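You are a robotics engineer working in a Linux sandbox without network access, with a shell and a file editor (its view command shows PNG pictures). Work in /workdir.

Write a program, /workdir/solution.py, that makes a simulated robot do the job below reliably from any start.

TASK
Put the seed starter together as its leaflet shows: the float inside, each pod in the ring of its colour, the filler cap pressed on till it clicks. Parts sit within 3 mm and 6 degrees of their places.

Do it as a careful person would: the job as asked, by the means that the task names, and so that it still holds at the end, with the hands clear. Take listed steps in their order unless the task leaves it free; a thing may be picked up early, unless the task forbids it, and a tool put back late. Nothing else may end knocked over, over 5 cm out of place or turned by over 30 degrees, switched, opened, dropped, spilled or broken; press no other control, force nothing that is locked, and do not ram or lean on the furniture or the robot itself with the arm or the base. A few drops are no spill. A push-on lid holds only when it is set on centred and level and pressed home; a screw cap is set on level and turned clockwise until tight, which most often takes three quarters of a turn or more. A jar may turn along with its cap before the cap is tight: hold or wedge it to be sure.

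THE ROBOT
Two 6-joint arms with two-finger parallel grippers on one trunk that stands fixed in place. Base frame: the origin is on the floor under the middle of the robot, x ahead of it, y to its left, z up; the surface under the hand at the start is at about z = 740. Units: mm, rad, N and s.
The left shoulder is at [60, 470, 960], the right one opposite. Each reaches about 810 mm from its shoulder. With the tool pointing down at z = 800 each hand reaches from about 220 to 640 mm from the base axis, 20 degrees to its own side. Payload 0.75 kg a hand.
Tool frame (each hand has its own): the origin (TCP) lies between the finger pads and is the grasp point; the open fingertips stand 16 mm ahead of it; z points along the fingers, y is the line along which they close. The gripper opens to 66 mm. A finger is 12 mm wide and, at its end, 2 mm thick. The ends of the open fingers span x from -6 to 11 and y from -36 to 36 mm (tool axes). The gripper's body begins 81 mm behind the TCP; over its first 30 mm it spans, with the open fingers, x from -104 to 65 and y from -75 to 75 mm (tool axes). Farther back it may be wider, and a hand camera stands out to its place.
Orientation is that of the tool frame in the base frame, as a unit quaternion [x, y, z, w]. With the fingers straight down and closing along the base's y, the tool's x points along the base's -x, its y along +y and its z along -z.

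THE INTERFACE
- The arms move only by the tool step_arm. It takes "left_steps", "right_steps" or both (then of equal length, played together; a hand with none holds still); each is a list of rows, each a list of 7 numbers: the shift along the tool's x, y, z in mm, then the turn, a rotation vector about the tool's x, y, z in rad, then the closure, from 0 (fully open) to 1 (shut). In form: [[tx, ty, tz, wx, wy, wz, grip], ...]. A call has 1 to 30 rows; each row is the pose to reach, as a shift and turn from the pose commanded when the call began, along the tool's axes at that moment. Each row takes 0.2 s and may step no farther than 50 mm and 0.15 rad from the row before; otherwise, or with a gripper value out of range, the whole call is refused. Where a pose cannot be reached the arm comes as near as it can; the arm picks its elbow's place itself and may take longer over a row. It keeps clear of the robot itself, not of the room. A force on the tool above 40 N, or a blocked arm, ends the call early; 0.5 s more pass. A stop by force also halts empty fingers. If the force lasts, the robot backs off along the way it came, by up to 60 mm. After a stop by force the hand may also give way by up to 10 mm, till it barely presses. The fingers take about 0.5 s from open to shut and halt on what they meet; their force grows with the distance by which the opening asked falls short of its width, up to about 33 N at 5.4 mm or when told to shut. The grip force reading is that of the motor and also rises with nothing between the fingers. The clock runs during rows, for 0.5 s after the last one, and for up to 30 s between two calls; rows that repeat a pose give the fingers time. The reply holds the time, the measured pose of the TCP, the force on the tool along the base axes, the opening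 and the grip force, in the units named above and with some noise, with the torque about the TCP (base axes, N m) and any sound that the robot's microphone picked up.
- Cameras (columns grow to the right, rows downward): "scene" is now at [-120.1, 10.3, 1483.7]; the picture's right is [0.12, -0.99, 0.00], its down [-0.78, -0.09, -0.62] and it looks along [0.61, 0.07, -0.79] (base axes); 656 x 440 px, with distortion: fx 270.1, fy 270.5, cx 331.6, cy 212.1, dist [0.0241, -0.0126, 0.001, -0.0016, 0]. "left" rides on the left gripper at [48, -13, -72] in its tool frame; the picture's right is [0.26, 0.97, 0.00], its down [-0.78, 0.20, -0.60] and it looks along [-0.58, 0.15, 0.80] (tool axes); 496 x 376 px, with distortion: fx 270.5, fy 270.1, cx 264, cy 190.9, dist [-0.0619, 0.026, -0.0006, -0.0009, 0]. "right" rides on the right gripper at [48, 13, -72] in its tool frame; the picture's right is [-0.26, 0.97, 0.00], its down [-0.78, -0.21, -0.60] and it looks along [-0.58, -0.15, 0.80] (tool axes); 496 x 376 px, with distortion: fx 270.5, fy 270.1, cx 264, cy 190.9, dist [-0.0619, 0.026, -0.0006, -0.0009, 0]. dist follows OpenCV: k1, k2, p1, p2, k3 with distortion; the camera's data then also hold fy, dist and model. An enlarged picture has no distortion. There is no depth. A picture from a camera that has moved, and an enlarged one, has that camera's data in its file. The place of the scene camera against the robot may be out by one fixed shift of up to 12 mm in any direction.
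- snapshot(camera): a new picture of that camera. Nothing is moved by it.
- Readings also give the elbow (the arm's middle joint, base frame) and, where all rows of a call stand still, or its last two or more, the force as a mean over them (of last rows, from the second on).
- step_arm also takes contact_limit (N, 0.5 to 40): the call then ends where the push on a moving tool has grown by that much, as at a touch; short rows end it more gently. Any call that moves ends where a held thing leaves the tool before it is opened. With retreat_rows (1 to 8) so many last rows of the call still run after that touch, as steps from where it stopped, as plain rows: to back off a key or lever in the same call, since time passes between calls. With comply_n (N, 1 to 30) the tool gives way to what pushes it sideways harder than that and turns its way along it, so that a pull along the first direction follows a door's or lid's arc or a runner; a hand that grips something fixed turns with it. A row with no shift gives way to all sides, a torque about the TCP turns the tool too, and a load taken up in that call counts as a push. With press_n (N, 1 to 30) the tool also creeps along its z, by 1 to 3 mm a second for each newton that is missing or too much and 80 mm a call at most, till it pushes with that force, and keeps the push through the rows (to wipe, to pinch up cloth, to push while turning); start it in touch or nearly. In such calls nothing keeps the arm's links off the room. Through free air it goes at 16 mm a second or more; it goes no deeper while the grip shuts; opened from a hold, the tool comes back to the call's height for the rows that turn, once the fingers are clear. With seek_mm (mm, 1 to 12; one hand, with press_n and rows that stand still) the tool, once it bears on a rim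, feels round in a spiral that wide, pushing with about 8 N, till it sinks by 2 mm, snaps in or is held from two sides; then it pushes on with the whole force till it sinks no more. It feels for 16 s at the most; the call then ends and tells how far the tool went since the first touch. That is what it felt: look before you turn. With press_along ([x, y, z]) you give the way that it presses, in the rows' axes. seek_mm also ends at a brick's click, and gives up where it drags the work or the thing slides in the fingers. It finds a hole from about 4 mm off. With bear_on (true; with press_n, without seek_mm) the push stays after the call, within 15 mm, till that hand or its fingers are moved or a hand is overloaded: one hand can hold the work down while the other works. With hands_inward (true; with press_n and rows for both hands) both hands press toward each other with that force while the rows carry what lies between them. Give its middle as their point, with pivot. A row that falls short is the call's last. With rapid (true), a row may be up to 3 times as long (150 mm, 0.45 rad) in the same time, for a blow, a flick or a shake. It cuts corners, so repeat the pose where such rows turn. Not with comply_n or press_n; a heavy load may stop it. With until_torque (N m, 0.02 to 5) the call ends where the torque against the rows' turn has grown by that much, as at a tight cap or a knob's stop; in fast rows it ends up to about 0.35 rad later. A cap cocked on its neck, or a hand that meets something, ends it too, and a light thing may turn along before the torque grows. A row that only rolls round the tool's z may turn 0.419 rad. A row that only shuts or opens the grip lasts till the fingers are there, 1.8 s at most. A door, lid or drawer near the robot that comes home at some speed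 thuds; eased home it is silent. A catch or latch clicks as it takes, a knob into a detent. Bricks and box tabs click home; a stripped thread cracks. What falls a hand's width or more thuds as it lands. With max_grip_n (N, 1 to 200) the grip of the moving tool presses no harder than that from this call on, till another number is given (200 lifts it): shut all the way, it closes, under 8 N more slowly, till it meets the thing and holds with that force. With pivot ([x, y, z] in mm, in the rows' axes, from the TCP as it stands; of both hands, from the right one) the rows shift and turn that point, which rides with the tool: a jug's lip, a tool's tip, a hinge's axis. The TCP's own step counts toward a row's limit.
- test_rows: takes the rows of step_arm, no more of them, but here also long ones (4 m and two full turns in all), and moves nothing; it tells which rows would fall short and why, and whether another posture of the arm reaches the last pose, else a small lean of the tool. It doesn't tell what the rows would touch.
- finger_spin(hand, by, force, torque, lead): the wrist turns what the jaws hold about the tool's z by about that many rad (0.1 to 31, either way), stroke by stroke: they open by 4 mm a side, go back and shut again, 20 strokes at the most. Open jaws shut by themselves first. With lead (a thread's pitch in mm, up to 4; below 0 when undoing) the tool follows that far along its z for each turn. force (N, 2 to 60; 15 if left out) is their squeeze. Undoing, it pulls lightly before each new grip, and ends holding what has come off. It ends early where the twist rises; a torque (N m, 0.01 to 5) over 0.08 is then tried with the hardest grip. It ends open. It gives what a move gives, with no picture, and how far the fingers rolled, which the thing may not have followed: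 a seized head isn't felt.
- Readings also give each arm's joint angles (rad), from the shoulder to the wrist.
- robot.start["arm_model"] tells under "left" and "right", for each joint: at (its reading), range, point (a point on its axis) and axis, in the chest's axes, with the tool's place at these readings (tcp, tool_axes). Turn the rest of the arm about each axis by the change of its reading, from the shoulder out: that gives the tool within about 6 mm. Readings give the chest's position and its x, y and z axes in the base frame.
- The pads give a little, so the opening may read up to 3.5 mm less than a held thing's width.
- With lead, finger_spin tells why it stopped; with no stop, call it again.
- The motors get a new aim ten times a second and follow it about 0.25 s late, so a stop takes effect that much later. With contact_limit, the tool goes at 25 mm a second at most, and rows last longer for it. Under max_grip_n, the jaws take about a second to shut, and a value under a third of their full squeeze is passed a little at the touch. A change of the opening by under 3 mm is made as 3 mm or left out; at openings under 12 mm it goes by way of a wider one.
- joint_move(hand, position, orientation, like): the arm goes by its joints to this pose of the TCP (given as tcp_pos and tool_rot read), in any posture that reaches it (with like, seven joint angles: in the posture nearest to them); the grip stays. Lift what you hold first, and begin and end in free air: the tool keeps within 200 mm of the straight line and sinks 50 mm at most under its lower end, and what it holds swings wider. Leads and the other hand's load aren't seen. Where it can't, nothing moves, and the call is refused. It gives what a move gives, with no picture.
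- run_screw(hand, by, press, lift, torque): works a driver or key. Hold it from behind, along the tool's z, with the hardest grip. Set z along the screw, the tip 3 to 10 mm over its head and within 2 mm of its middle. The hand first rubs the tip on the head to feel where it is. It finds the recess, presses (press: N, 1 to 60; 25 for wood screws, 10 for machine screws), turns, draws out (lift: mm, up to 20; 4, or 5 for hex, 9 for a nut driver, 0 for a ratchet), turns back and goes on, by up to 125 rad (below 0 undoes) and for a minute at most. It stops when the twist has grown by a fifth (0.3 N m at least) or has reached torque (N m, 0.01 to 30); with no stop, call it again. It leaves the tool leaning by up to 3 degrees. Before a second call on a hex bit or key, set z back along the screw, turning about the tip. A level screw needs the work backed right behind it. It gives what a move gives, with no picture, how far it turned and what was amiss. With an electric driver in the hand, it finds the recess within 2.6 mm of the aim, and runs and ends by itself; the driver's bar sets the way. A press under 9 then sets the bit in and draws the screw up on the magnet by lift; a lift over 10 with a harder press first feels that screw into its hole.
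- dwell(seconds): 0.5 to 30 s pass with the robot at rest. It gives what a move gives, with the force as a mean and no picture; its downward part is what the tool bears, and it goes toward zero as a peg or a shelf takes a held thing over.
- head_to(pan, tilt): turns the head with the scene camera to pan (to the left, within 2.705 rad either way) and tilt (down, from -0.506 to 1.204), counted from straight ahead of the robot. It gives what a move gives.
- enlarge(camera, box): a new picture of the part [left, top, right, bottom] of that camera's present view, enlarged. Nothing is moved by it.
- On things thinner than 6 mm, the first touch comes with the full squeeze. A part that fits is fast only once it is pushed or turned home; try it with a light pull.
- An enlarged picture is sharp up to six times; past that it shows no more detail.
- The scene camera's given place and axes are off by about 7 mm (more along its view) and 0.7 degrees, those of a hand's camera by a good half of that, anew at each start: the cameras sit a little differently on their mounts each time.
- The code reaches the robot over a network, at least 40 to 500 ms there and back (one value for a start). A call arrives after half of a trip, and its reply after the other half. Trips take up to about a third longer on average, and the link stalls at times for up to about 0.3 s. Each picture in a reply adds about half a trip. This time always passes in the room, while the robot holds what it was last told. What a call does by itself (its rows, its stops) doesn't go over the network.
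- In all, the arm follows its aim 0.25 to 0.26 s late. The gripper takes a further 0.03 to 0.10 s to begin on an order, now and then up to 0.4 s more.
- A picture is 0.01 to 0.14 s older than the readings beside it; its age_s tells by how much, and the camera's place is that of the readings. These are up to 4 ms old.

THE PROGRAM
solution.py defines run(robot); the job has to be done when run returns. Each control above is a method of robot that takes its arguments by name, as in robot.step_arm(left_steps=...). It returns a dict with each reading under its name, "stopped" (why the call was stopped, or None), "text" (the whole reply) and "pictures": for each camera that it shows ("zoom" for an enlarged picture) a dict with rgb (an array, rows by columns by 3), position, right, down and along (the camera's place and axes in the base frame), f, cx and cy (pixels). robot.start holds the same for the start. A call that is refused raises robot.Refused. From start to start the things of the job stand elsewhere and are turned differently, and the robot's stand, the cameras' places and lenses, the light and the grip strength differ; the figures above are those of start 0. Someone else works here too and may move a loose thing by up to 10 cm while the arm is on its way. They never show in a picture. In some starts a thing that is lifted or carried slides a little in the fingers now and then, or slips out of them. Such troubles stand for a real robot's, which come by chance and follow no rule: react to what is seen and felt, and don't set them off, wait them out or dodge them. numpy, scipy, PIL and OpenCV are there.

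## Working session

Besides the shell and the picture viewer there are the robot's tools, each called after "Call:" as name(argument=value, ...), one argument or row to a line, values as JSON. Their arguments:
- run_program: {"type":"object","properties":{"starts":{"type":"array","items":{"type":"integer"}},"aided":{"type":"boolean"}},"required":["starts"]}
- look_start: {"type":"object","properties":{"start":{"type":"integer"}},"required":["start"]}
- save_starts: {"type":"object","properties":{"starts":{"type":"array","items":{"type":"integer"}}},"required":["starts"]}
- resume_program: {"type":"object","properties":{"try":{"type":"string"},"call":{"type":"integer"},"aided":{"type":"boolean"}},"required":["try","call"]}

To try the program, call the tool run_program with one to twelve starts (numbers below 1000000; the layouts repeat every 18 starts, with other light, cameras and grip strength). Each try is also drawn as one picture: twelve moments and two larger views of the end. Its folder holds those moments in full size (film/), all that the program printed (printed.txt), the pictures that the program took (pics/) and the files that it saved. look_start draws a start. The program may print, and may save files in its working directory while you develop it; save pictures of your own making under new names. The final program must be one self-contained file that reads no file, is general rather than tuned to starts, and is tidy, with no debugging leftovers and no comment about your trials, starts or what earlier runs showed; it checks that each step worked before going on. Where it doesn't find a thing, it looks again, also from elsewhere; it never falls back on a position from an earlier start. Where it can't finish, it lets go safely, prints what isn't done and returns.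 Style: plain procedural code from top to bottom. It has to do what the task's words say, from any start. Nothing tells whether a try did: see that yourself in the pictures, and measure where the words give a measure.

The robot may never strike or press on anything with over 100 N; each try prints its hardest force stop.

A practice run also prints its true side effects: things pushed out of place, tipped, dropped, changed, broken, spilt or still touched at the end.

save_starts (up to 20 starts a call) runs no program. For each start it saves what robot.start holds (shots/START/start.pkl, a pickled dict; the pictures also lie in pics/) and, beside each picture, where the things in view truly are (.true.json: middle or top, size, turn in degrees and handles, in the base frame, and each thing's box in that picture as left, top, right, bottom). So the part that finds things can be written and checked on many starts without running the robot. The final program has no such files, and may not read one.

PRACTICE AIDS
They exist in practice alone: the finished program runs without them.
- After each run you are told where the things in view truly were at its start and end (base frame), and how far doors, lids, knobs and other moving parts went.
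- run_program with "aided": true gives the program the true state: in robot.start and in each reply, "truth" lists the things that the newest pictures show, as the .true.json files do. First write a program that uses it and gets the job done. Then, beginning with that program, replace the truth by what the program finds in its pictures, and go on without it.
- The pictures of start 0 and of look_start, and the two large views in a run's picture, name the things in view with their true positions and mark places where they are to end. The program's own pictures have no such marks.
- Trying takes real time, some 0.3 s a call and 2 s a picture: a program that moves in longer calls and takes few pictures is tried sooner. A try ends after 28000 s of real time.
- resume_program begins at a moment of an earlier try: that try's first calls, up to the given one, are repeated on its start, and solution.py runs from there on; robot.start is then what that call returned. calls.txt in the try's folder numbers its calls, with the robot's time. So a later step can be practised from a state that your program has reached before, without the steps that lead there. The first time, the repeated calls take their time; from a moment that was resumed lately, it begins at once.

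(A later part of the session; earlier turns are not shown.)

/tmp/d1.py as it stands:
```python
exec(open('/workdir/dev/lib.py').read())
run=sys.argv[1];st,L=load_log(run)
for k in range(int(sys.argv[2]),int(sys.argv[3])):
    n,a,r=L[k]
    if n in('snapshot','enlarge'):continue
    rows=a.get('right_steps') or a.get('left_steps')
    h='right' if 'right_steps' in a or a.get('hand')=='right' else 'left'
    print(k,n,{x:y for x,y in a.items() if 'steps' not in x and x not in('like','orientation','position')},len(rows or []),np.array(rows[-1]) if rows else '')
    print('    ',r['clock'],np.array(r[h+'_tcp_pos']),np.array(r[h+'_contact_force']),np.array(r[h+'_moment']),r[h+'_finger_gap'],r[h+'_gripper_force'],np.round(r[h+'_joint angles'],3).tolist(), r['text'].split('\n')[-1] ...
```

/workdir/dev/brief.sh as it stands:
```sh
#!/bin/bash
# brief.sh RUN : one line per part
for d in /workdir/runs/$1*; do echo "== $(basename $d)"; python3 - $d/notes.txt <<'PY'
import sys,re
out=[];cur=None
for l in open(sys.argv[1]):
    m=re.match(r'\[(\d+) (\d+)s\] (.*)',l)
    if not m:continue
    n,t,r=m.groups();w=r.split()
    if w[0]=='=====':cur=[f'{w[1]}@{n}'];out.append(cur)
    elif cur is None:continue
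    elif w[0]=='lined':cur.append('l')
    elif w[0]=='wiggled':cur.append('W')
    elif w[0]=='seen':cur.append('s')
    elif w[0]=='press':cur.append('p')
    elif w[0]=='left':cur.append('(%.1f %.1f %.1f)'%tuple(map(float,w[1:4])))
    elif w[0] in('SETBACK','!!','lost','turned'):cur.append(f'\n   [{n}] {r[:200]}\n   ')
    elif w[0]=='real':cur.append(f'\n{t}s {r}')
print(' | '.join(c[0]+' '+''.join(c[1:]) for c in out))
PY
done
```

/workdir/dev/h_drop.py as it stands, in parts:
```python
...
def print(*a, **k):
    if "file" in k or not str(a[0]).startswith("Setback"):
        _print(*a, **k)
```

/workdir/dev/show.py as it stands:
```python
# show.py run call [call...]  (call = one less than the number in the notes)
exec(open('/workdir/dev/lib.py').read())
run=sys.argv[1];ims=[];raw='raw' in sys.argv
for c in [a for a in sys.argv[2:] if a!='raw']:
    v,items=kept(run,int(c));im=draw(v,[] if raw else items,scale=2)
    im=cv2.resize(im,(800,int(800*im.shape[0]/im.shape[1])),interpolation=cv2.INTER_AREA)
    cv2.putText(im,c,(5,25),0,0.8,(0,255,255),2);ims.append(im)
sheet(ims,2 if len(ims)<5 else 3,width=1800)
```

```bash
cd /workdir && for s in 93 96; do dev/brief.sh 035_start$s | cut -c1-330; done; grep -n "has swung" runs/035_start9[36]/notes.txt
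```

```text
== 035_start93
float@20  | float@56  | float@76 ls(1.4 0.9 0.6) | deck@114 
   [125] !! step_arm stopped in row 4 (left hand): the held thing left the tool; the commanded pose is now the measured one (stopped in row 4 (left hand): the held thing left the tool; the commanded pose is no
   
   [125] SETBACK the left arm was stopped: stopped in row 4 (left hand): the held thing left the tool; the commanded pose is now the measured one
    | deck@134 lls(0.6 0.3 0.2) | cap@175 ls
   [206] !! step_arm None (heard: snap)
   p(0.4 -0.2 0.7)
   [217] lost dome 0.00
    | pod@217 lls(0.8 -0.4 0.2) | pod@260 ls(0.5 -0.7 0.1) | pod@293 ls(0.2 -0.4 0.3) | pod@329 lWl
   [357] SETBACK the red pod has swung in the fingers
    | pod@365  | pod@379 ls(0.4 -0.3 0.4) | pod@410 lss(0.5 -1.0 0.3) | pod@450 lss(0.7 -0.8 0.5) | dome@486 ls(1.6 -0.7 1.2) | dome@519 ls(0.6 0.1 0.8) | dome@554 llls(1.5 -0.7 1.8) | dome@595 ls(1.7 -0.2 0.8) | dome@631 ls(1.2 -0.8 1.5) | dome@671 ls(1.6 -0.6 0.9) | post@704 ls(0.4 0.2 1.0) | lamp@746 lls(0.3 -0.7 1.5)
1089s real 1329.04 cpu 140.47
== 035_start96
float@20  | float@56  | float@75 llls(1.0 0.8 0.7) | deck@116 ls(0.8 0.1 0.4) | cap@153 ls
   [182] !! step_arm None (heard: snap)
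   p(0.2 0.1 0.6) | pod@193 llWl
   [220] SETBACK the red pod has swung in the fingers
    | pod@228  | pod@241 lWl
   [266] SETBACK the red pod has swung in the fingers
    | pod@274  | pod@288 ls(1.4 -0.2 1.0) | pod@319 ls(0.8 -1.0 0.5) | pod@356 ls(1.0 -0.6 0.6) | pod@387 ls(0.1 -0.9 0.3) | pod@418 ls(0.9 -1.3 0.6) | pod@449 ls(0.2 -1.1 0.6) | dome@480 ls(1.9 -1.1 0.9) | dome@519 ls(0.4 0.1 2.0) | dome@553 ls(1.9 -0.7 1.1) | dome@588 
   [598] !! step_arm stopped in row 4 (right hand): the held thing left the tool; the commanded pose is now the measured one (stopped in row 4 (right hand): the held thing left the tool; the commanded pose is 
   
   [598] SETBACK the right arm was stopped: stopped in row 4 (right hand): the held thing left the tool; the commanded pose is now the measured one
    | dome@608 ls(1.7 -0.5 1.5) | dome@643 ls(1.4 0.1 0.6) | dome@678 ls(1.5 -1.0 0.3) | post@711 ls(0.3 -0.1 1.0) | lamp@758 ls(0.7 -0.1 1.8)
855s real 1175.02 cpu 145.80
runs/035_start93/notes.txt:386:[357 507s] SETBACK the red pod has swung in the fingers
runs/035_start96/notes.txt:243:[220 243s] SETBACK the red pod has swung in the fingers
runs/035_start96/notes.txt:285:[266 296s] SETBACK the red pod has swung in the fingers
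```

```bash
cd /workdir && sed -n 205,286p runs/035_start96/notes.txt | cut -c1-200; sed -n 355,386p runs/035_start93/notes.txt | cut -c1-200
```

```text
[193 210s] ===== pod
[193 210s] plan red pod [595.0 -180.1 746.6] [357.3 125.8 777.0] 4.57 right 0 35.00
[193 210s] travel right [556.9 -178.9 863.2] height 863.19 spare 0 (200 34)
[195 215s] locate 1 [2.7 0.7] [-1.1 1.4 -0.6 0.1 0.4 0.4] 0.81 495
[195 215s] look_at red pod [-0.1 0.2 0.1 -0.1 0.1 -0.1] [-0.1 0.7 0.5 0.2 -0.2 0.0] ((0.82 137) (0.78 346))
[197 216s] locate 1 [2.0 0.6] [-0.1 0.4 0.1 0.2 -0.1 0.0] 0.82 505
[197 216s] look_at red pod [-0.1 0.0 0.1 0.1 0.0 0.1] [-0.2 -0.0 0.4 0.0 -0.1 0.0] ((0.92 196) (0.76 302))
[197 216s]   settle [0.7 0.8 2.4 -0.1 -0.4 -0.1]
[199 218s] locate 8 [1.6 0.5] [-0.6 -0.7 -0.6 -0.1 0.1 0.1] 0.72 430
[199 218s] look_at red pod [-0.0 0.0 -0.1 -0.1 -0.1 -0.0] [0.1 0.0 -0.0 -0.1 -0.2 -0.0] ((0.73 194) (0.66 215))
[199 218s]   settle [1.1 1.6 2.3 0.4 -0.3 -0.2]
[200 221s]   settle [-0.9 -0.2 0.3 0.1 -0.3 -0.3]
[201 223s] shut red pod 42.90 11.30
[203 224s] travel right [356.3 123.8 915.3] height 933.01 spare 0 (11 25)
[206 228s] locate 8 [2.4 0.6] [-0.9 0.1 0.9 -0.1 -0.1 0.0] 1.00 95
[206 228s]   slides (155)
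[206 228s] observe [0.2 -0.2 0.1 0.0 0.4 0.1] [0.1 0.1 0.1 0.1 -0.2 -0.0] [0.1 0.0 0.2 0.0 -0.0 -0.0] ((0.76 183) (0.59 6) (1.00 67) (0.84 543) (1.00 15) (0.98 421))
[207 231s]   settle [0.9 1.0 2.4 0.4 -0.3 -0.1]
[209 231s] locate 1 [1.5 0.5] [0.3 0.5 -1.5 0.1 -0.2 -0.2] 0.89 187
[209 231s]   slides (162)
[209 231s] observe [0.0 0.1 -0.1 -0.1 0.1 0.1] [0.0 0.0 0.0 0.0 -0.0 -0.0] [-0.1 0.0 0.3 0.0 -0.0 0.0] ((0.80 195) (0.12 1) (1.00 108) (0.85 485) (1.00 28) (0.98 415))
[209 231s] lined [0.5 0.5 4.3 0.6 -0.5 -0.0]
[209 231s]   settle [0.5 0.5 4.3 0.6 -0.5 -0.0]
[210 232s]   settle [-0.0 2.1 5.6 1.1 -0.4 0.1]
[211 233s]   settle [0.9 -0.6 2.3 0.2 -0.6 0.2]
[213 233s] locate 1 [0.9 0.3] [0.1 0.2 1.0 0.1 -0.3 -0.1] 0.93 174
[213 233s]   slides (163)
[213 233s] observe [-0.2 -0.2 0.2 -0.1 0.1 0.0] [0.0 -0.0 0.0 -0.0 -0.0 -0.0] [-0.0 0.0 0.1 0.0 -0.0 0.0] ((0.81 196) (0.20 1) (1.00 100) (0.85 482) (1.00 25) (0.98 408))
[213 233s] lined [0.7 -0.6 1.2 0.3 -0.6 0.3]
[214 235s] enter (1.26 41.36 0.29) [2.3 5.2 1.1]
[215 239s] wiggled (7.03 27.61 2.01) [-5.0 -10.2 -0.2]
[217 242s]   settle [-0.0 2.5 5.8 0.7 -0.2 -0.3]
[218 243s]   settle [0.1 0.4 -0.4 -0.1 -0.1 -0.2]
[219 243s] assembly [-0.2 -1.5 -0.2 -0.0 0.0 -0.0] 0.64 0.72 1.12 False
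[220 243s] locate 1 [1.0 0.3] [-0.6 0.9 -0.3 -0.0 -0.4 0.1] 0.81 144
[220 243s]   slides (39 93 92 92 94 92)
[220 243s] observe [0.3 -0.3 -0.0 0.0 0.2 -0.2] [-0.0 0.0 0.1 0.1 -0.0 -0.0] [-0.4 -1.5 0.1 0.0 -0.0 -0.1] ((0.79 198) (0.42 5) (1.00 102) (0.85 494) (1.00 27) (0.98 420))
[220 243s] lined [-3.2 -8.4 0.3 -8.8 4.2 -0.1]
[220 243s] SETBACK the red pod has swung in the fingers
[221 246s] travel right [461.6 -473.5 1048.3] height 946.86 spare 0 (54 192)
[228 251s] state 228
[228 251s] ===== pod
[228 251s] travel right [559.9 -99.9 838.2] height 838.17 spare -2.93 (194 30)
[230 256s] locate 8 [2.3 0.6] [0.1 -0.4 -0.1 0.0 -0.1 -0.1] 0.91 67
[230 256s]   slides (157)
[231 259s]   settle [0.4 0.3 0.8 0.2 -0.0 -0.1]
[234 262s] travel right [461.8 -474.8 1048.1] height 856.96 spare 0 (30 196)
[241 266s] state 241
[241 266s] ===== pod
[241 266s] plan red pod [560.3 -101.1 739.9] [356.9 124.4 777.5] 4.79 right 0 35.00
[241 266s] travel right [529.6 -125.2 856.2] height 856.23 spare 0 (199 36)
[243 271s] locate 1 [2.3 0.6] [0.7 -0.8 -0.3 0.4 -0.3 0.1] 0.88 233
[243 271s] look_at red pod [-0.6 0.4 0.4 -0.2 0.1 -0.2] [0.1 1.4 0.1 0.5 -0.2 0.0] ((0.89 163) (0.90 77))
[245 273s] locate 1 [1.9 0.6] [0.3 0.4 -0.1 -0.2 -0.1 0.1] 0.88 277
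[245 273s] look_at red pod [-0.3 0.0 0.4 0.1 0.0 0.0] [-0.2 -0.1 0.5 0.0 -0.1 0.0] ((0.90 211) (0.85 67))
[245 273s]   settle [-1.7 1.0 -0.7 0.4 0.0 -0.1]
[247 275s] locate 1 [1.7 0.5] [0.1 -0.4 0.3 0.0 -0.3 -0.2] 0.88 288
[247 275s] look_at red pod [0.4 -0.0 -0.0 0.1 -0.0 -0.1] [0.3 -0.1 -0.0 -0.0 -0.0 0.0] ((0.85 248) (0.97 34))
[247 275s]   settle [-0.5 0.9 -0.3 -0.4 0.1 0.7]
[248 277s] shut red pod 42.60 11.60
[250 278s] travel right [355.4 121.8 916.9] height 929.03 spare 0 (30 25)
[253 282s] locate 8 [2.3 0.6] [-1.0 -0.7 -0.6 0.8 -0.5 0.9] 0.98 85
[253 282s]   slides (150)
[253 282s] observe [-0.3 -0.9 0.9 -0.1 0.4 -0.2] [0.0 -0.0 0.0 0.0 -0.0 -0.0] [0.1 -0.1 -0.1 -0.0 -0.0 0.0] ((0.82 195) (0.53 3) (0.99 66) (0.84 526) (1.00 13) (0.98 414))
[254 284s]   settle [-2.0 0.9 1.5 -0.0 -0.0 0.4]
[255 285s]   settle [0.5 0.1 3.1 -0.1 -0.4 -0.2]
[256 286s]   settle [0.4 0.4 3.4 0.1 -0.2 -0.4]
[257 286s]   settle [0.9 1.0 3.6 0.4 -0.3 -0.5]
[258 287s]   settle [0.1 -0.8 -2.5 -0.1 -0.0 -0.5]
[260 287s] locate 1 [1.3 0.4] [0.4 1.3 0.1 -0.4 0.2 -0.4] 0.93 145
[260 287s]   slides (157)
[260 287s] observe [0.2 0.3 -0.2 -0.1 0.0 -0.1] [0.0 0.0 0.0 0.0 -0.0 -0.0] [0.0 -0.0 0.1 0.0 -0.0 -0.0] ((0.80 192) (0.12 0) (1.00 91) (0.84 470) (1.00 21) (0.98 420))
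[260 287s] lined [-0.3 -2.0 -2.4 0.4 -0.3 -0.1]
[261 290s] enter (1.98 42.46 0.40) [3.4 6.8 -0.9]
[262 294s] wiggled (7.16 27.27 2.01) [-4.0 -8.1 -1.2]
[264 296s]   settle [-0.6 0.4 0.9 0.1 0.2 -0.0]
[266 296s] locate 1 [1.0 0.4] [0.2 0.2 -0.6 -0.1 0.2 0.3] 0.83 154
[266 296s]   slides (45 75 94 94 93 89 91)
[266 296s] observe [0.1 0.0 -0.1 -0.0 -0.0 -0.2] [0.0 -0.0 0.0 0.0 -0.0 -0.0] [0.0 -0.0 0.1 0.0 -0.0 -0.0] ((0.80 204) (0.18 1) (1.00 106) (0.82 458) (1.00 29) (0.99 418))
[266 296s] lined [-3.4 -5.9 1.7 -8.0 3.8 -0.3]
[266 296s] SETBACK the red pod has swung in the fingers
[267 299s] travel right [462.1 -474.0 1047.8] height 947.99 spare 0 (55 191)
[331 471s] look_at red pod [0.2 0.0 -0.1 -0.1 -0.1 -0.1] [0.2 -0.2 -0.1 -0.5 -0.1 -0.0] ((0.84 139) (0.87 281))
[333 474s] locate 1 [1.9 0.6] [0.4 -0.4 1.1 0.1 -0.1 0.2] 0.89 382
[333 474s] look_at red pod [-0.1 -0.1 -0.0 0.2 0.1 0.3] [-0.0 -0.2 -0.2 0.1 0.3 -0.0] ((0.87 182) (0.83 186))
[333 474s]   settle [0.8 -0.0 2.3 -0.0 -0.1 -0.5]
[335 476s] locate 1 [1.7 0.5] [0.6 -0.2 -0.3 -0.1 0.2 -0.1] 0.83 284
[335 476s] look_at red pod [0.1 0.0 0.0 0.0 0.1 -0.1] [0.2 0.1 -0.0 0.1 -0.0 0.0] ((0.80 209) (0.93 75))
[335 476s]   settle [1.7 0.2 3.2 -0.0 -0.9 0.1]
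[336 478s]   settle [-2.5 0.1 1.4 0.0 0.2 0.1]
[337 479s]   settle [0.9 -0.2 1.4 0.1 -1.4 0.1]
[338 480s]   settle [-2.4 -1.3 -1.8 0.1 -0.7 0.1]
[339 481s]   settle [0.3 0.1 -0.0 0.4 -1.5 0.2]
[340 482s]   settle [2.0 0.9 1.9 0.4 -2.3 0.5]
[341 484s] shut red pod 43.00 12.10
[343 486s] travel right [271.6 51.5 915.0] height 957.76 spare 0 (6 24)
[346 491s] locate 1 [2.3 0.6] [-0.5 0.2 0.3 -0.1 0.1 0.2] 0.85 414
[346 491s]   slides (130 85 84 85 84)
[346 491s] observe [-0.1 -0.3 0.2 0.1 0.1 0.2] [0.0 0.0 -0.0 0.0 0.0 -0.0] [-0.1 -0.2 0.0 0.0 -0.0 0.1] ((0.65 166) (0.00 0) (0.91 168) (0.79 330) (0.81 177) (0.97 91))
[347 495s]   settle [-2.1 -0.1 -3.3 -0.6 0.1 0.2]
[348 496s]   settle [0.2 -0.1 -0.3 -0.5 -0.7 0.3]
[350 496s] locate 1 [1.9 0.6] [-0.4 0.1 0.0 0.1 -0.2 -0.1] 0.88 436
[350 496s]   slides (138 94 92 93 91 95)
[350 496s] observe [-0.1 -0.1 0.1 0.1 0.1 0.1] [0.0 0.0 0.0 0.0 -0.0 -0.0] [-0.2 -0.1 0.1 0.0 0.0 -0.0] ((0.69 176) (0.00 0) (0.97 119) (0.83 321) (0.87 234) (0.97 70))
[350 496s] lined [0.5 -0.2 -0.4 -0.7 -0.5 0.3]
[351 499s] enter (1.09 41.11 0.85) [0.9 1.9 1.8]
[352 503s] wiggled (8.93 31.90 1.94) [-0.1 -6.1 0.1]
[354 506s]   settle [1.3 2.2 -0.9 0.0 -0.2 0.1]
[355 507s]   settle [-0.3 0.3 1.2 -0.1 0.3 -0.2]
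[357 507s] locate 1 [1.0 0.4] [0.3 0.1 -0.1 -0.1 -0.0 -0.1] 0.86 425
[357 507s]   slides (53 58 96 96 94 95 97)
[357 507s] observe [-0.2 -0.0 0.0 0.1 0.0 0.1] [0.0 0.0 -0.0 0.0 0.0 0.0] [-0.3 -0.0 0.0 0.0 0.0 -0.0] ((0.72 175) (0.00 0) (0.90 107) (0.87 319) (0.88 239) (0.99 68))
[357 507s] lined [-6.4 -3.5 2.0 -5.0 7.6 -0.3]
[357 507s] SETBACK the red pod has swung in the fingers
```

```bash
cd /workdir && python3 - <<'E'
import glob,re,numpy as np
from collections import defaultdict
S=defaultdict(list);W=[]
for d in sorted(glob.glob('/workdir/runs/0[23][0-9]_start*')):
    if d.split('/')[-1][:3] not in('025','028','034','035'):continue
    k=None;last=None
    for l in open(d+'/notes.txt'):
        m=re.search(r'===== (\w+)',l)
        if m:k=m.group(1)
        m=re.search(r'\] lined \[(\S+) (\S+) (\S+)',l)
        if m:lz=float(m.group(3))
        m=re.search(r'\] enter \((\S+) (\S+) (\S+)\) (.*)',l)
        if m:last=tuple(map(float,m.groups()[:3]));S[k].append((*last,lz))
        m=re.search(r'\] wiggled \((\S+) (\S+) (\S+)\) (.*)',l)
        if m:W.append((k,d[-11:],last,m.groups()))
E=dict(float=16,deck=8,cap=11,pod=46,dome=8,post=37,lamp=26)
for k,v in S.items():
    v=np.array(v);print(k,len(v),'below entry pct 0,2,10,50,90,100',np.percentile(E[k]-v[:,1],[0,2,10,50,90,100]).round(1),'aside',np.percentile(v[:,0],[50,90,100]).round(1))
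for w in sorted(W):print(w)
E
```

```text
float 48 below entry pct 0,2,10,50,90,100 [ 1.7  3.1  8.8  9.7 10.7 12.6] aside [0.7 1.3 4. ]
deck 49 below entry pct 0,2,10,50,90,100 [0.4 0.8 4.9 7.8 8.4 9.1] aside [0.8 1.6 3.3]
cap 48 below entry pct 0,2,10,50,90,100 [ 1.3  1.8  2.9  8.6  9.9 10.6] aside [0.8 1.9 2.3]
pod 294 below entry pct 0,2,10,50,90,100 [ 3.5  7.1  8.   9.5 11.2 15. ] aside [1.  2.  4.2]
dome 285 below entry pct 0,2,10,50,90,100 [ 1.   4.8  6.7  7.5  8.3 12.7] aside [0.9 1.7 4. ]
post 55 below entry pct 0,2,10,50,90,100 [-1.7 -1.3  0.8 10.  11.7 12.9] aside [0.6 3.3 8.4]
lamp 71 below entry pct 0,2,10,50,90,100 [-1.6 -0.2  1.3  6.6  9.6 10.7] aside [1.2 2.4 5.6]
('cap', '025_start56', (1.69, 9.17, 0.56), ('0.92', '2.51', '0.70', '[-3.3 -6.4 0.5]'))
('cap', '025_start57', (1.79, 7.07, 0.14), ('2.39', '0.97', '0.93', '[-3.0 -4.9 0.8]'))
('cap', '025_start60', (2.25, 7.07, 0.61), ('1.38', '3.63', '0.25', '[-3.0 -5.6 1.0]'))
('cap', '025_start63', (1.57, 9.0, 0.44), ('0.93', '4.49', '0.05', '[-3.1 -6.6 -0.1]'))
('cap', '028_start71', (1.85, 6.83, 0.18), ('1.51', '3.74', '0.13', '[-2.5 -5.2 1.8]'))
('cap', '034_start77', (1.93, 9.73, 0.56), ('1.76', '5.02', '0.39', '[-3.1 -5.3 0.2]'))
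('cap', '034_start78', (2.18, 8.15, 0.63), ('1.50', '4.65', '0.06', '[-3.3 -4.3 0.8]'))
('cap', '034_start82', (1.84, 7.97, 0.87), ('1.68', '3.87', '0.19', '[-3.1 -4.5 0.4]'))
('cap', '035_start89', (0.99, 8.92, 0.43), ('1.85', '4.09', '0.49', '[-2.8 -5.2 -0.4]'))
('cap', '035_start94', (1.65, 8.01, 0.22), ('2.02', '2.14', '0.41', '[-3.1 -3.1 0.4]'))
('deck', '034_start81', (2.62, 4.45, 0.53), ('1.92', '-0.61', '0.55', '[3.3 -4.0 -1.9]'))
('deck', '035_start94', (2.74, 7.61, 0.93), ('3.11', '-0.17', '0.91', '[3.9 -7.4 -0.5]'))
('deck', '035_start98', (3.26, 7.21, 0.85), ('2.43', '-0.79', '1.10', '[5.2 -9.0 0.4]'))
('dome', '025_start57', (1.68, 4.49, 0.5), ('1.60', '3.53', '0.52', '[-3.2 -5.8 6.7]'))
('dome', '028_start68', (4.03, 5.06, 0.3), ('3.47', '-0.06', '0.90', '[-2.0 -3.9 0.8]'))
('dome', '034_start75', (2.24, 5.48, 0.66), ('3.52', '0.78', '1.06', '[-2.3 -7.1 0.8]'))
('dome', '034_start77', (1.23, 5.24, 0.52), ('1.80', '3.63', '0.21', '[-2.3 -6.3 4.1]'))
('dome', '035_start88', (2.42, 6.96, 0.63), ('4.26', '-0.27', '0.93', '[1.7 1.4 4.7]'))
('float', '025_start59', (3.42, 12.86, 0.79), ('3.78', '7.06', '0.81', '[-3.2 -4.7 -0.4]'))
('float', '028_start69', (3.99, 14.33, 1.0), ('3.13', '8.18', '0.61', '[-2.9 -3.3 1.2]'))
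('pod', '035_start93', (1.09, 41.11, 0.85), ('8.93', '31.90', '1.94', '[-0.1 -6.1 0.1]'))
('pod', '035_start96', (1.26, 41.36, 0.29), ('7.03', '27.61', '2.01', '[-5.0 -10.2 -0.2]'))
('pod', '035_start96', (1.98, 42.46, 0.4), ('7.16', '27.27', '2.01', '[-4.0 -8.1 -1.2]'))
('post', '025_start51', (3.19, 33.3, 0.66), ('2.02', '32.74', '1.56', '[-3.8 -8.2 6.2]'))
('post', '025_start51', (3.26, 36.79, 0.95), ('2.55', '36.21', '1.73', '[-1.3 -5.2 7.8]'))
('post', '025_start51', (3.26, 37.8, 0.84), ('3.57', '36.12', '1.90', '[-2.8 -8.0 7.6]'))
('post', '025_start51', (3.4, 38.69, 1.12), ('3.56', '38.21', '1.13', '[-3.2 -7.8 6.4]'))
('post', '025_start51', (3.78, 38.38, 0.82), ('3.78', '37.79', '1.55', '[-4.0 -7.9 7.7]'))
('post', '025_start51', (4.76, 35.32, 1.25), ('2.61', '34.53', '1.75', '[-3.0 -7.3 5.7]'))
('post', '025_start51', (8.37, 37.78, 1.52), ('4.43', '36.99', '1.60', '[-1.4 -2.7 8.3]'))
('post', '034_start77', (5.77, 37.19, 1.35), ('7.16', '36.69', '2.02', '[-3.2 -8.6 7.4]'))
('post', '035_start94', (0.76, 32.31, 0.49), ('14.29', '16.61', '3.66', '[-0.4 -1.5 -0.3]'))
```

```bash
cd /workdir && awk '/===== lamp/{f=1} f' runs/035_start97/notes.txt | grep -v "locate\|state\|slides\|dome check" | cut -c1-210 | head -90
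```

```text
[641 759s] ===== lamp
[641 759s] plan lamp [683.4 385.3 739.4] [318.3 25.1 959.5] 4.56 left 0 30.00
[641 759s] travel left [699.7 378.1 814.3] height 814.29 spare 0 (267 34)
[643 766s] look_at lamp [0.0 -0.0 -0.1 -0.0 -0.0 -0.0] [-0.1 -0.1 0.0 0.0 0.0 0.0] ((0.98 411) (0.00 0))
[645 767s] look_at lamp [-0.0 0.0 0.0 0.0 0.0 0.0] [0.0 0.0 -0.0 -0.0 -0.0 -0.0] ((0.97 448) (0.00 0))
[645 767s]   settle [1.7 0.1 2.9 0.1 -0.6 -0.1]
[647 769s] look_at lamp [0.0 -0.0 -0.2 -0.0 -0.0 -0.0] [-0.2 0.0 0.1 0.0 0.0 0.0] ((0.95 435) (0.00 0))
[647 769s]   settle [1.1 0.4 2.6 -0.2 -0.2 0.3]
[648 770s]   settle [0.6 -0.8 1.7 -0.3 -0.3 -0.1]
[649 771s]   settle [-2.5 -0.0 -2.1 -0.2 0.1 -0.2]
[650 772s]   settle [-0.6 1.4 -1.2 0.1 -0.3 0.1]
[651 774s] shut lamp 27.30 33.30
[653 775s] travel right [389.6 -160.8 1066.5] height 1049.90 spare 0 (265 180)
[654 777s] !! step_arm stopped in row 1 (left hand): the held thing left the tool; the commanded pose is now the measured one (stopped in row 1 (left hand): the held thing left the tool; the commanded pose is n
[654 777s] SETBACK the right arm was stopped: stopped in row 1 (left hand): the held thing left the tool; the commanded pose is now the measured one
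[656 778s] travel left [480.6 468.5 1045.7] height 792.18 spare 0 (32 264)
[663 782s] found lamp [682.5 384.8 739.8] [0.0 -0.0 1.0] -23.91 0.94 215 0.42 False
[664 782s] ===== lamp
[664 782s] plan lamp [682.5 384.8 739.8] [318.3 25.1 959.5] 4.83 left 0 30.00
[664 782s] travel left [698.8 377.9 814.8] height 814.76 spare 0 (258 34)
[666 788s] look_at lamp [0.0 -0.0 -0.0 -0.0 -0.0 -0.0] [-0.0 -0.0 0.0 0.0 0.0 0.0] ((0.97 472) (0.00 0))
[668 790s] look_at lamp [-0.6 0.3 1.6 0.4 0.4 0.0] [2.3 -0.2 -0.6 -0.4 -0.4 -0.4] ((0.96 483) (0.00 0))
[668 790s]   settle [15.2 -5.3 4.4 -0.0 -0.3 -0.6]
[669 792s]   settle [2.3 -0.0 4.2 0.7 1.0 0.2]
[671 793s] look_at lamp [-1.7 -0.2 -1.4 0.1 0.4 0.0] [4.6 0.7 0.3 -0.1 -0.3 0.5] ((0.49 192) (0.00 0))
[671 793s]   settle [-2.7 1.0 -14.9 0.5 1.2 -0.5]
[672 795s]   settle [-6.9 2.0 -14.9 1.0 3.0 -1.0]
[673 796s]   settle [-6.8 2.3 -15.1 1.3 3.8 -1.1]
[673 796s] SETBACK the left hand is held up by something
[673 796s] travel left [465.1 472.6 1044.0] height 780.38 spare 0 (7 255)
[680 800s] lost lamp 0.10
[680 800s] found lamp [730.0 372.7 739.8] [0.0 -0.0 1.0] -25.57 0.94 213 0.72 False
[681 800s] ===== lamp
[681 800s] plan lamp [730.0 372.7 739.8] [318.3 25.1 959.5] 3.03 left 3 45.00
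[681 800s] travel left [730.2 372.8 809.2] height 809.19 spare 0 (255 29)
[683 807s] look_at lamp [0.0 -0.0 -0.0 -0.0 -0.0 -0.0] [-0.0 0.0 0.0 0.0 0.0 0.0] ((0.97 517) (0.00 0))
[685 809s] look_at lamp [0.1 -0.0 -0.0 0.0 -0.2 0.0] [0.1 0.2 -0.0 -0.0 0.2 -0.7] ((0.83 393) (0.00 0))
[685 809s]   settle [6.4 -5.7 9.7 1.4 2.5 -0.9]
[686 810s]   settle [2.9 -2.3 9.6 1.1 1.4 0.8]
[687 811s]   settle [2.7 1.4 5.6 1.0 0.5 1.1]
[688 812s]   settle [1.0 -1.3 2.7 0.3 0.4 0.6]
[690 813s] look_at lamp [0.1 -0.1 -0.1 0.0 -0.2 0.1] [0.1 0.3 -0.0 -0.0 0.2 -0.9] ((0.79 368) (0.00 0))
[690 813s]   settle [8.5 -9.9 -5.4 1.5 3.7 -1.2]
[690 813s] SETBACK the left arm cannot reach so far
[690 813s] travel left [463.7 479.9 1037.1] height 780.54 spare -2.76 (8 246)
[697 819s] lost lamp 0.20
[697 819s] found lamp [751.9 360.4 739.7] [0.0 0.0 1.0] -28.93 0.94 209 0.71 False
[698 819s] ===== lamp
[698 819s] plan lamp [751.9 360.4 739.7] [613.1 374.9 740.0] 4.41 left 0 40.00
[698 819s] travel left [705.5 354.6 833.5] height 833.54 spare 0 (245 52)
[700 827s] look_at lamp [0.1 -0.1 -0.1 -0.1 -0.0 -0.0] [-0.1 -0.1 0.0 0.0 0.0 0.1] ((0.94 328) (0.00 0))
[702 828s] look_at lamp [0.0 -0.0 -0.0 -0.0 -0.0 0.0] [-0.0 -0.0 0.0 0.0 0.0 -0.0] ((0.89 268) (0.00 0))
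[702 828s]   settle [4.0 -3.2 15.2 -0.1 -1.8 -0.4]
[703 830s]   settle [3.1 -0.5 15.4 0.4 -1.5 0.0]
[703 830s] SETBACK the left hand is held up by something
[703 830s] travel left [480.6 468.6 1045.1] height 792.61 spare 0 (11 264)
[711 833s] ===== lamp
[711 833s] plan lamp [751.9 360.5 739.7] [613.1 374.9 740.0] 4.36 left 0 40.00
[711 833s] travel left [705.8 354.6 833.7] height 833.66 spare 0 (261 53)
[713 840s] look_at lamp [0.0 -0.1 -0.1 -0.1 -0.0 -0.0] [-0.2 -0.1 0.0 0.0 0.0 0.1] ((0.94 334) (0.00 0))
[715 841s] look_at lamp [0.0 -0.0 -0.0 -0.0 -0.0 -0.0] [-0.0 -0.1 0.0 0.0 0.0 0.0] ((0.89 279) (0.00 0))
[715 841s]   settle [4.1 -4.1 11.4 0.3 -1.4 -0.2]
[716 842s]   settle [0.2 -1.0 7.9 0.9 -0.7 0.2]
[717 843s]   settle [2.6 -1.1 7.6 0.7 -1.5 0.4]
[718 844s]   settle [0.3 -0.2 0.4 0.8 -0.9 0.4]
[720 846s] look_at lamp [-0.0 0.0 -0.0 0.0 0.0 0.0] [-0.0 0.0 0.0 -0.0 -0.0 -0.0] ((0.91 285) (0.00 0))
[720 846s]   settle [1.5 -2.1 7.4 -0.5 -1.2 -0.3]
[721 847s]   settle [2.0 -1.6 7.7 0.1 -1.5 -0.4]
[721 847s] SETBACK the left hand is held up by something
[721 847s] travel left [480.6 468.2 1045.8] height 780.14 spare 0 (-1 264)
[729 850s] ===== lamp
[729 850s] plan lamp [747.7 363.2 739.5] [613.0 374.7 740.0] 4.39 left 0 40.00
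[729 850s] travel left [701.7 357.0 833.4] height 833.45 spare 0 (263 53)
[731 857s] look_at lamp [0.0 0.0 -0.1 0.0 -0.0 0.0] [-0.1 0.0 0.0 -0.0 0.0 -0.0] ((0.93 342) (0.00 0))
[733 859s] look_at lamp [0.0 -0.0 -0.1 -0.1 -0.0 -0.0] [-0.1 -0.1 0.0 0.0 0.0 0.1] ((0.90 303) (0.00 0))
[733 859s]   settle [2.1 -3.1 5.7 0.1 -0.9 -0.2]
[734 860s]   settle [-0.3 -0.0 3.0 0.8 -0.7 0.3]
[736 861s] look_at lamp [0.0 0.0 -0.0 0.0 -0.0 0.0] [-0.0 -0.0 0.0 -0.0 0.0 -0.0] ((0.92 288) (0.00 0))
[736 861s]   settle [2.3 -2.0 4.1 -0.4 -0.7 -0.2]
[737 862s]   settle [-0.5 -0.8 1.1 0.1 -0.4 -0.3]
[738 864s] rake [737.1 364.8 779.5] [-1.6 0.3 -7.6 -0.7 1.0 0.7] [-7.3 3.7 15.8]
[739 869s] rake [604.4 375.6 779.5] [0.8 -0.5 -8.0 -0.9 0.4 0.9] [7.5 -2.3 4.5]
[740 871s] travel left [480.8 468.7 1045.8] height 821.25 spare 0 (40 264)
[748 875s] ===== lamp
[748 875s] plan lamp [612.4 374.0 739.9] [318.3 25.0 959.5] 6.94 left 0 30.00
[748 875s] travel left [628.0 366.1 814.9] height 814.86 spare 0 (261 34)
[750 880s] look_at lamp [0.0 -0.0 -0.0 -0.0 0.0 -0.0] [-0.0 -0.1 0.0 0.0 -0.0 0.0] ((0.98 404) (0.00 0))
[752 882s] look_at lamp [-0.0 -0.0 -0.0 -0.0 0.0 -0.0] [-0.0 -0.0 0.0 0.0 -0.0 0.0] ((0.96 437) (0.00 0))
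[752 882s]   settle [0.5 -0.0 1.4 -0.6 0.2 0.2]
[754 884s] look_at lamp [0.0 -0.0 -0.2 -0.0 -0.0 -0.0] [-0.2 0.0 0.1 0.0 0.0 0.0] ((0.92 420) (0.00 0))
```

```bash
cd /workdir && python3 dev/show.py 035_start97 665 667 670 682 684 689 ; python3 /tmp/d1.py 035_start97 663 692 | cut -c1-220; grep -i "moved\|someone" runs/035_start97/*.txt | head
```

```text
664 step_arm {} 12 [-197.2   -86.18  260.09    0.16   -0.38    0.33    0.27]
     788.4 [685.7 386.8 799.6] [-2.8  0.2  0.4] [-0.08  0.14 -0.01] 48.1 0.0 [0.075, 0.897, 0.0, 1.1, 0.279, 0.716, -0.436] 
666 step_arm {} 3 [ 0.11  1.34 33.29 -0.01  0.01 -0.    0.27]
     790.0 [704.9 381.1 780.3] [-11.    0.9   8.2] [ 0.05 -0.15  0.1 ] 48.1 0.1 [0.084, 1.004, 0.0, 0.958, 0.258, 0.735, -0.403] 
668 step_arm {} 1 [-13.7   -0.66   5.32   0.02  -0.03   0.01   0.27]
     791.5 [718.  376.1 780.5] [-11.7   2.    6.7] [ 0.18 -0.16  0.05] 48.1 0.0 [0.086, 1.054, 0.0, 0.864, 0.274, 0.759, -0.419] 
669 step_arm {} 4 [-1.17  2.35 26.12 -0.01  0.03  0.    0.27]
     793.0 [741.  371.  779.9] [-12.5   2.4  18. ] [-0.21  0.04  0.03] 47.8 0.1 [0.094, 1.176, 0.0, 0.625, 0.232, 0.852, -0.349] 
671 step_arm {} 1 [ 8.8   0.03 10.71 -0.   -0.01  0.    0.27]
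     795.2 [744.9 370.4 779.7] [ 5.2  1.  24.4] [-0.36  0.4  -0.12] 48.1 0.3 [0.094, 1.173, 0.0, 0.644, 0.241, 0.805, -0.353] 
672 step_arm {} 1 [14.51  0.03  8.18 -0.    0.03  0.01  0.27]
     796.1 [744.5 370.4 779.8] [13.9 -0.4 25.9] [-0.62  0.35 -0.06] 47.8 0.1 [0.094, 1.155, 0.0, 0.682, 0.25, 0.77, -0.361] 
673 step_arm {} 17 [ 114.35  -17.84 -410.93   -0.15    0.35   -0.35    0.27]
     800.2 [ 454.5  471.1 1035.6] [7.3 0.3 1.5] [-0.04 -0.14 -0.02] 48.1 0.1 [-0.005, 0.059, 0.0, 1.585, 0.007, 1.407, -0.014] 
681 step_arm {} 13 [-243.79  -91.68  270.52    0.22   -0.64    0.33    0.27]
     807.0 [717.7 384.2 792.6] [-7.9  0.9  2.6] [-0.06  0.11 -0.08] 48.1 0.1 [0.045, 0.939, 0.0, 1.154, 0.702, 0.445, -0.864] 
683 step_arm {} 3 [-0.11 -1.15 32.78  0.    0.01  0.    0.27]
     808.7 [743.9 375.  780.2] [-10.9   0.9   9.2] [-0.13 -0.13  0.05] 48.1 0.1 [0.061, 1.061, 0.0, 0.951, 0.593, 0.489, -0.737] 
685 step_arm {} 1 [-8.7  -1.65 -0.01  0.02  0.01  0.02  0.27]
     810.1 [747.8 371.4 780.6] [-10.4   0.8   4.3] [ 0.06 -0.12  0.07] 48.1 0.0 [0.061, 1.094, 0.0, 0.873, 0.559, 0.559, -0.716] 
686 step_arm {} 1 [-10.18  -0.41  -5.49   0.01   0.     0.     0.27]
     811.0 [748.2 367.5 784.7] [-11.1   0.    2.2] [-0.04 -0.09  0.07] 48.1 0.0 [0.066, 1.1, 0.0, 0.84, 0.524, 0.595, -0.677] 
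687 step_arm {} 1 [-3.56  3.39 -2.71 -0.02  0.01  0.    0.27]
     811.9 [749.8 370.  787.5] [-8.3  0.4  1.6] [-0.07  0.01  0.01] 48.1 0.0 [0.066, 1.101, 0.0, 0.826, 0.49, 0.604, -0.646] 
688 step_arm {} 4 [-5.89 -3.06 23.3  -0.01  0.01  0.    0.27]
     813.4 [767.5 363.3 780.4] [-14.1   1.9   4.1] [-0.03 -0.11  0.04] 47.8 0.0 [0.082, 1.223, 0.0, 0.599, 0.396, 0.686, -0.525] 
690 step_arm {} 20 [  92.84  -28.96 -415.74   -0.23    0.48   -0.36    0.27]
     818.7 [ 451.6  479.4 1031.8] [ 6.5 -0.1  1.5] [-0.04 -0.17  0.02] 48.1 0.1 [-0.033, -0.017, 0.0, 1.702, 0.019, 1.26, -0.04] 
```

View /workdir/pics/a.png

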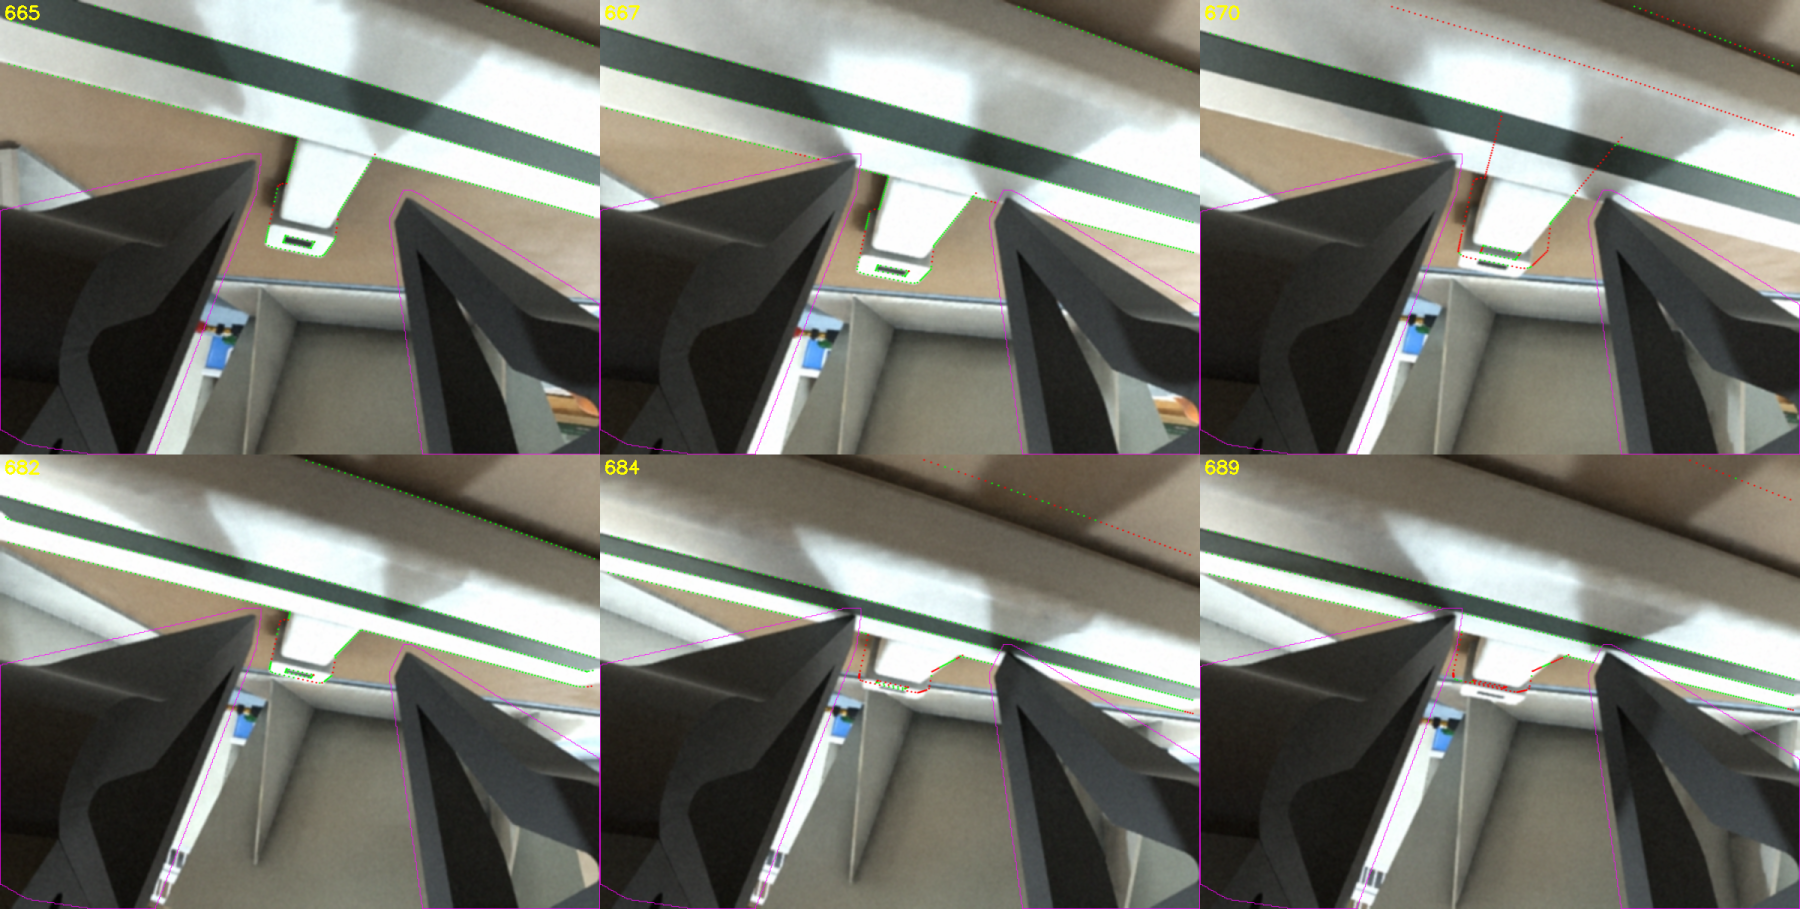

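```bash
cd /workdir && python3 - <<'E'
import glob,pickle,numpy as np
np.set_printoptions(suppress=True,precision=1)
for d in sorted(glob.glob('runs/03[45]_start*')+glob.glob('runs/028_start*')):
    s,L=pickle.load(open(d+'/log.pkl','rb'))
    M=[(i,x) for i,x in enumerate(L) if 'left_tcp_pos' in x[2]]
    for j,(i,(n,k,r)) in enumerate(M):
        if r['stopped']:
            mv='left' if 'left_steps' in k else 'right';o='right' if mv=='left' else 'left'
            print(d[5:],i,mv,r['stopped'][:60],'| other',*[np.array(M[j+q][1][2][o+'_tcp_pos'])-M[j-1][1][2][o+'_tcp_pos'] for q in (0,1)])
E
python3 /tmp/d1.py 035_start97 640 658 | cut -c1-200; cat /tmp/sub.py
```

```text
028_start58 165 right stopped in row 4 (right hand): the held thing left the tool; | other [-0.1  0.  -0.2] [-0.1  0.  -0.2]
028_start66 373 right stopped in row 1 (right hand): the force on the tool passed  | other [-0.1  0.1  0.1] [-0.1  0.1  0.1]
028_start67 447 right stopped in row 4 (right hand): the held thing left the tool; | other [0. 0. 0.] [0. 0. 0.]
028_start69 584 right stopped in row 5 (right hand): the force on the tool passed  | other [ 0.  -0.1  0.1] [0.  0.  0.1]
028_start70 355 right stopped in row 1 (right hand): the force on the tool passed  | other [0.  0.2 0. ] [0.  0.2 0. ]
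028_start70 380 right stopped in row 7 (right hand): the force on the tool passed  | other [0. 0. 0.] [0. 0. 0.]
028_start73 374 right stopped in row 4 (right hand): the held thing left the tool; | other [0. 0. 0.] [0. 0. 0.]
028_start73 393 right stopped in row 8 (right hand): the held thing left the tool; | other [0. 0. 0.] [0. 0. 0.]
028_start74 266 right stopped in row 1 (right hand): the held thing left the tool; | other [0.  0.  0.1] [0.1 0.  0.1]
028_start74 488 right stopped in row 4 (right hand): the held thing left the tool; | other [0. 0. 0.] [0. 0. 0.]
034_start77 324 right stopped in row 5 (right hand): the held thing left the tool; | other [0.  0.  0.1] [0.  0.  0.1]
034_start83 443 right stopped in row 4 (right hand): the held thing left the tool; | other [0. 0. 0.] [0. 0. 0.]
035_start87 199 right stopped in row 7 (right hand): the held thing left the tool; | other [0.  0.  0.1] [0.  0.  0.1]
035_start89 809 left stopped in row 7 (left hand): the held thing left the tool;  | other [0.3 0.4 0.3] [0.3 0.4 0.3]
035_start93 124 left stopped in row 4 (left hand): the held thing left the tool;  | other [-0.1  0.  -0.1] [-0.1  0.  -0.1]
035_start96 597 right stopped in row 4 (right hand): the held thing left the tool; | other [0. 0. 0.] [0. 0. 0.]
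035_start97 653 right stopped in row 1 (left hand): the held thing left the tool;  | other [1.2 0.6 4.8] [1.7 0.  4.9]
641 step_arm {} 12 [-195.67  -86.56  266.55    0.17   -0.37    0.34    0.27]
     765.5 [689.  388.5 811.9] [-9.2  1.3  2.2] [ 0.03  0.1  -0.06] 48.1 0.1 [0.068, 0.885, 0.0, 1.084, 0.288, 0.737, -0.456] 
643 step_arm {} 3 [ 1.39 -0.22 34.08 -0.01  0.01 -0.    0.27]
     767.2 [703.4 379.5 781.4] [-9.6  0.7  2.2] [-0.03  0.07 -0.05] 48.1 0.2 [0.084, 0.998, 0.0, 0.967, 0.272, 0.735, -0.428] 
645 step_arm {} 4 [-0.91  0.38 24.27  0.   -0.    0.01  0.27]
     769.1 [715.2 375.  760.1] [-12.9   1.2   1.9] [-0.04 -0.12  0.04] 48.1 0.0 [0.093, 1.094, 0.0, 0.846, 0.255, 0.756, -0.41] 
647 step_arm {} 1 [-1.6   1.03 -2.44 -0.    0.01 -0.    0.27]
     770.3 [715.6 376.1 761. ] [-5.6  0.7  1.5] [-0.03  0.12 -0.02] 48.1 0.1 [0.093, 1.094, 0.0, 0.841, 0.246, 0.761, -0.396] 
648 step_arm {} 1 [-2.98 -0.39 -0.02  0.   -0.01  0.    0.27]
     771.2 [718.7 375.4 764.7] [-12.2   1.7   2.6] [ 0.03 -0.11  0.  ] 48.1 0.1 [0.093, 1.096, 0.0, 0.831, 0.248, 0.761, -0.396] 
649 step_arm {} 1 [ 4.45 -1.92 -0.06  0.01  0.02 -0.    0.27]
     772.0 [716.9 374.  764. ] [-3.6  1.4  0.3] [ 0.06 -0.12  0.02] 48.1 0.1 [0.093, 1.096, 0.0, 0.829, 0.257, 0.771, -0.403] 
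650 step_arm {'max_grip_n': 200} 3 [ 0.  0.  0.  0. -0. -0.  1.]
     773.5 [716.9 374.  763.9] [-1.9  0.1  1.5] [-0.14 -0.23  0.04] 27.3 33.3 [0.093, 1.096, 0.0, 0.829, 0.255, 0.771, -0.403] 
652 step_arm {} 4 [-26.83   1.24 -41.56  -0.01  -0.03   0.     1.  ]
     775.3 [715.  374.8 787.1] [10.5 -0.5 -5.7] [-0.04  0.13 -0.01] 27.3 33.2 [0.093, 1.058, 0.0, 0.819, 0.236, 0.838, -0.377] 
653 step_arm {} 18 [ 82.49 312.01 -34.8   -0.51  -0.36  -1.45   0.  ]
     776.6 [ 466.3 -464.9 1049.4] [-0.7 -0.4 -1.8] [ 0.   -0.11 -0.05] 65.9 0.0 [0.014, 0.089, 0.0, 1.499, -0.003, 1.452, 0.002] stopped in row 1 (left hand): the held thing left the tool; the command
654 step_arm {'max_grip_n': 200} 1 [-0.   -0.    0.    0.    0.   -0.    0.76]
     777.5 [716.7 374.8 792. ] [ 8.6 -1.   0.4] [ 0.08  0.12 -0.04] 15.9 0.1 [0.093, 1.051, 0.0, 0.822, 0.237, 0.829, -0.382] 
655 joint_move {'hand': 'right'} 0 
     778.4 [ 464.1 -464.9 1053. ] [-5.4 -0.9 -2.8] [ 0.01 -0.24 -0.01] 65.9 0.0 [0.014, 0.093, 0.0, 1.482, -0.003, 1.48, 0.002] 
656 step_arm {} 14 [ 120.38  -13.41 -341.04   -0.16    0.39   -0.33    0.76]
     781.9 [ 472.   468.5 1037.3] [7.  0.4 1.3] [-0.05 -0.13  0.  ] 15.9 0.0 [0.003, 0.122, 0.0, 1.497, 0.002, 1.44, -0.005] 
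def sub(f,a,b,n=1):
    f='/workdir/'+(f if '/' in f else 'src/'+f)
    s=open(f).read()
    assert a in s,(f,a)
    open(f,'w').write(s.replace(a,b) if n==0 else s.replace(a,b,n))
def between(f,a,b,new):
    f='/workdir/'+(f if '/' in f else 'src/'+f)
    s=open(f).read();i=s.index(a);j=s.index(b,i) if b else len(s)
    open(f,'w').write(s[:i]+new+s[j:])
```

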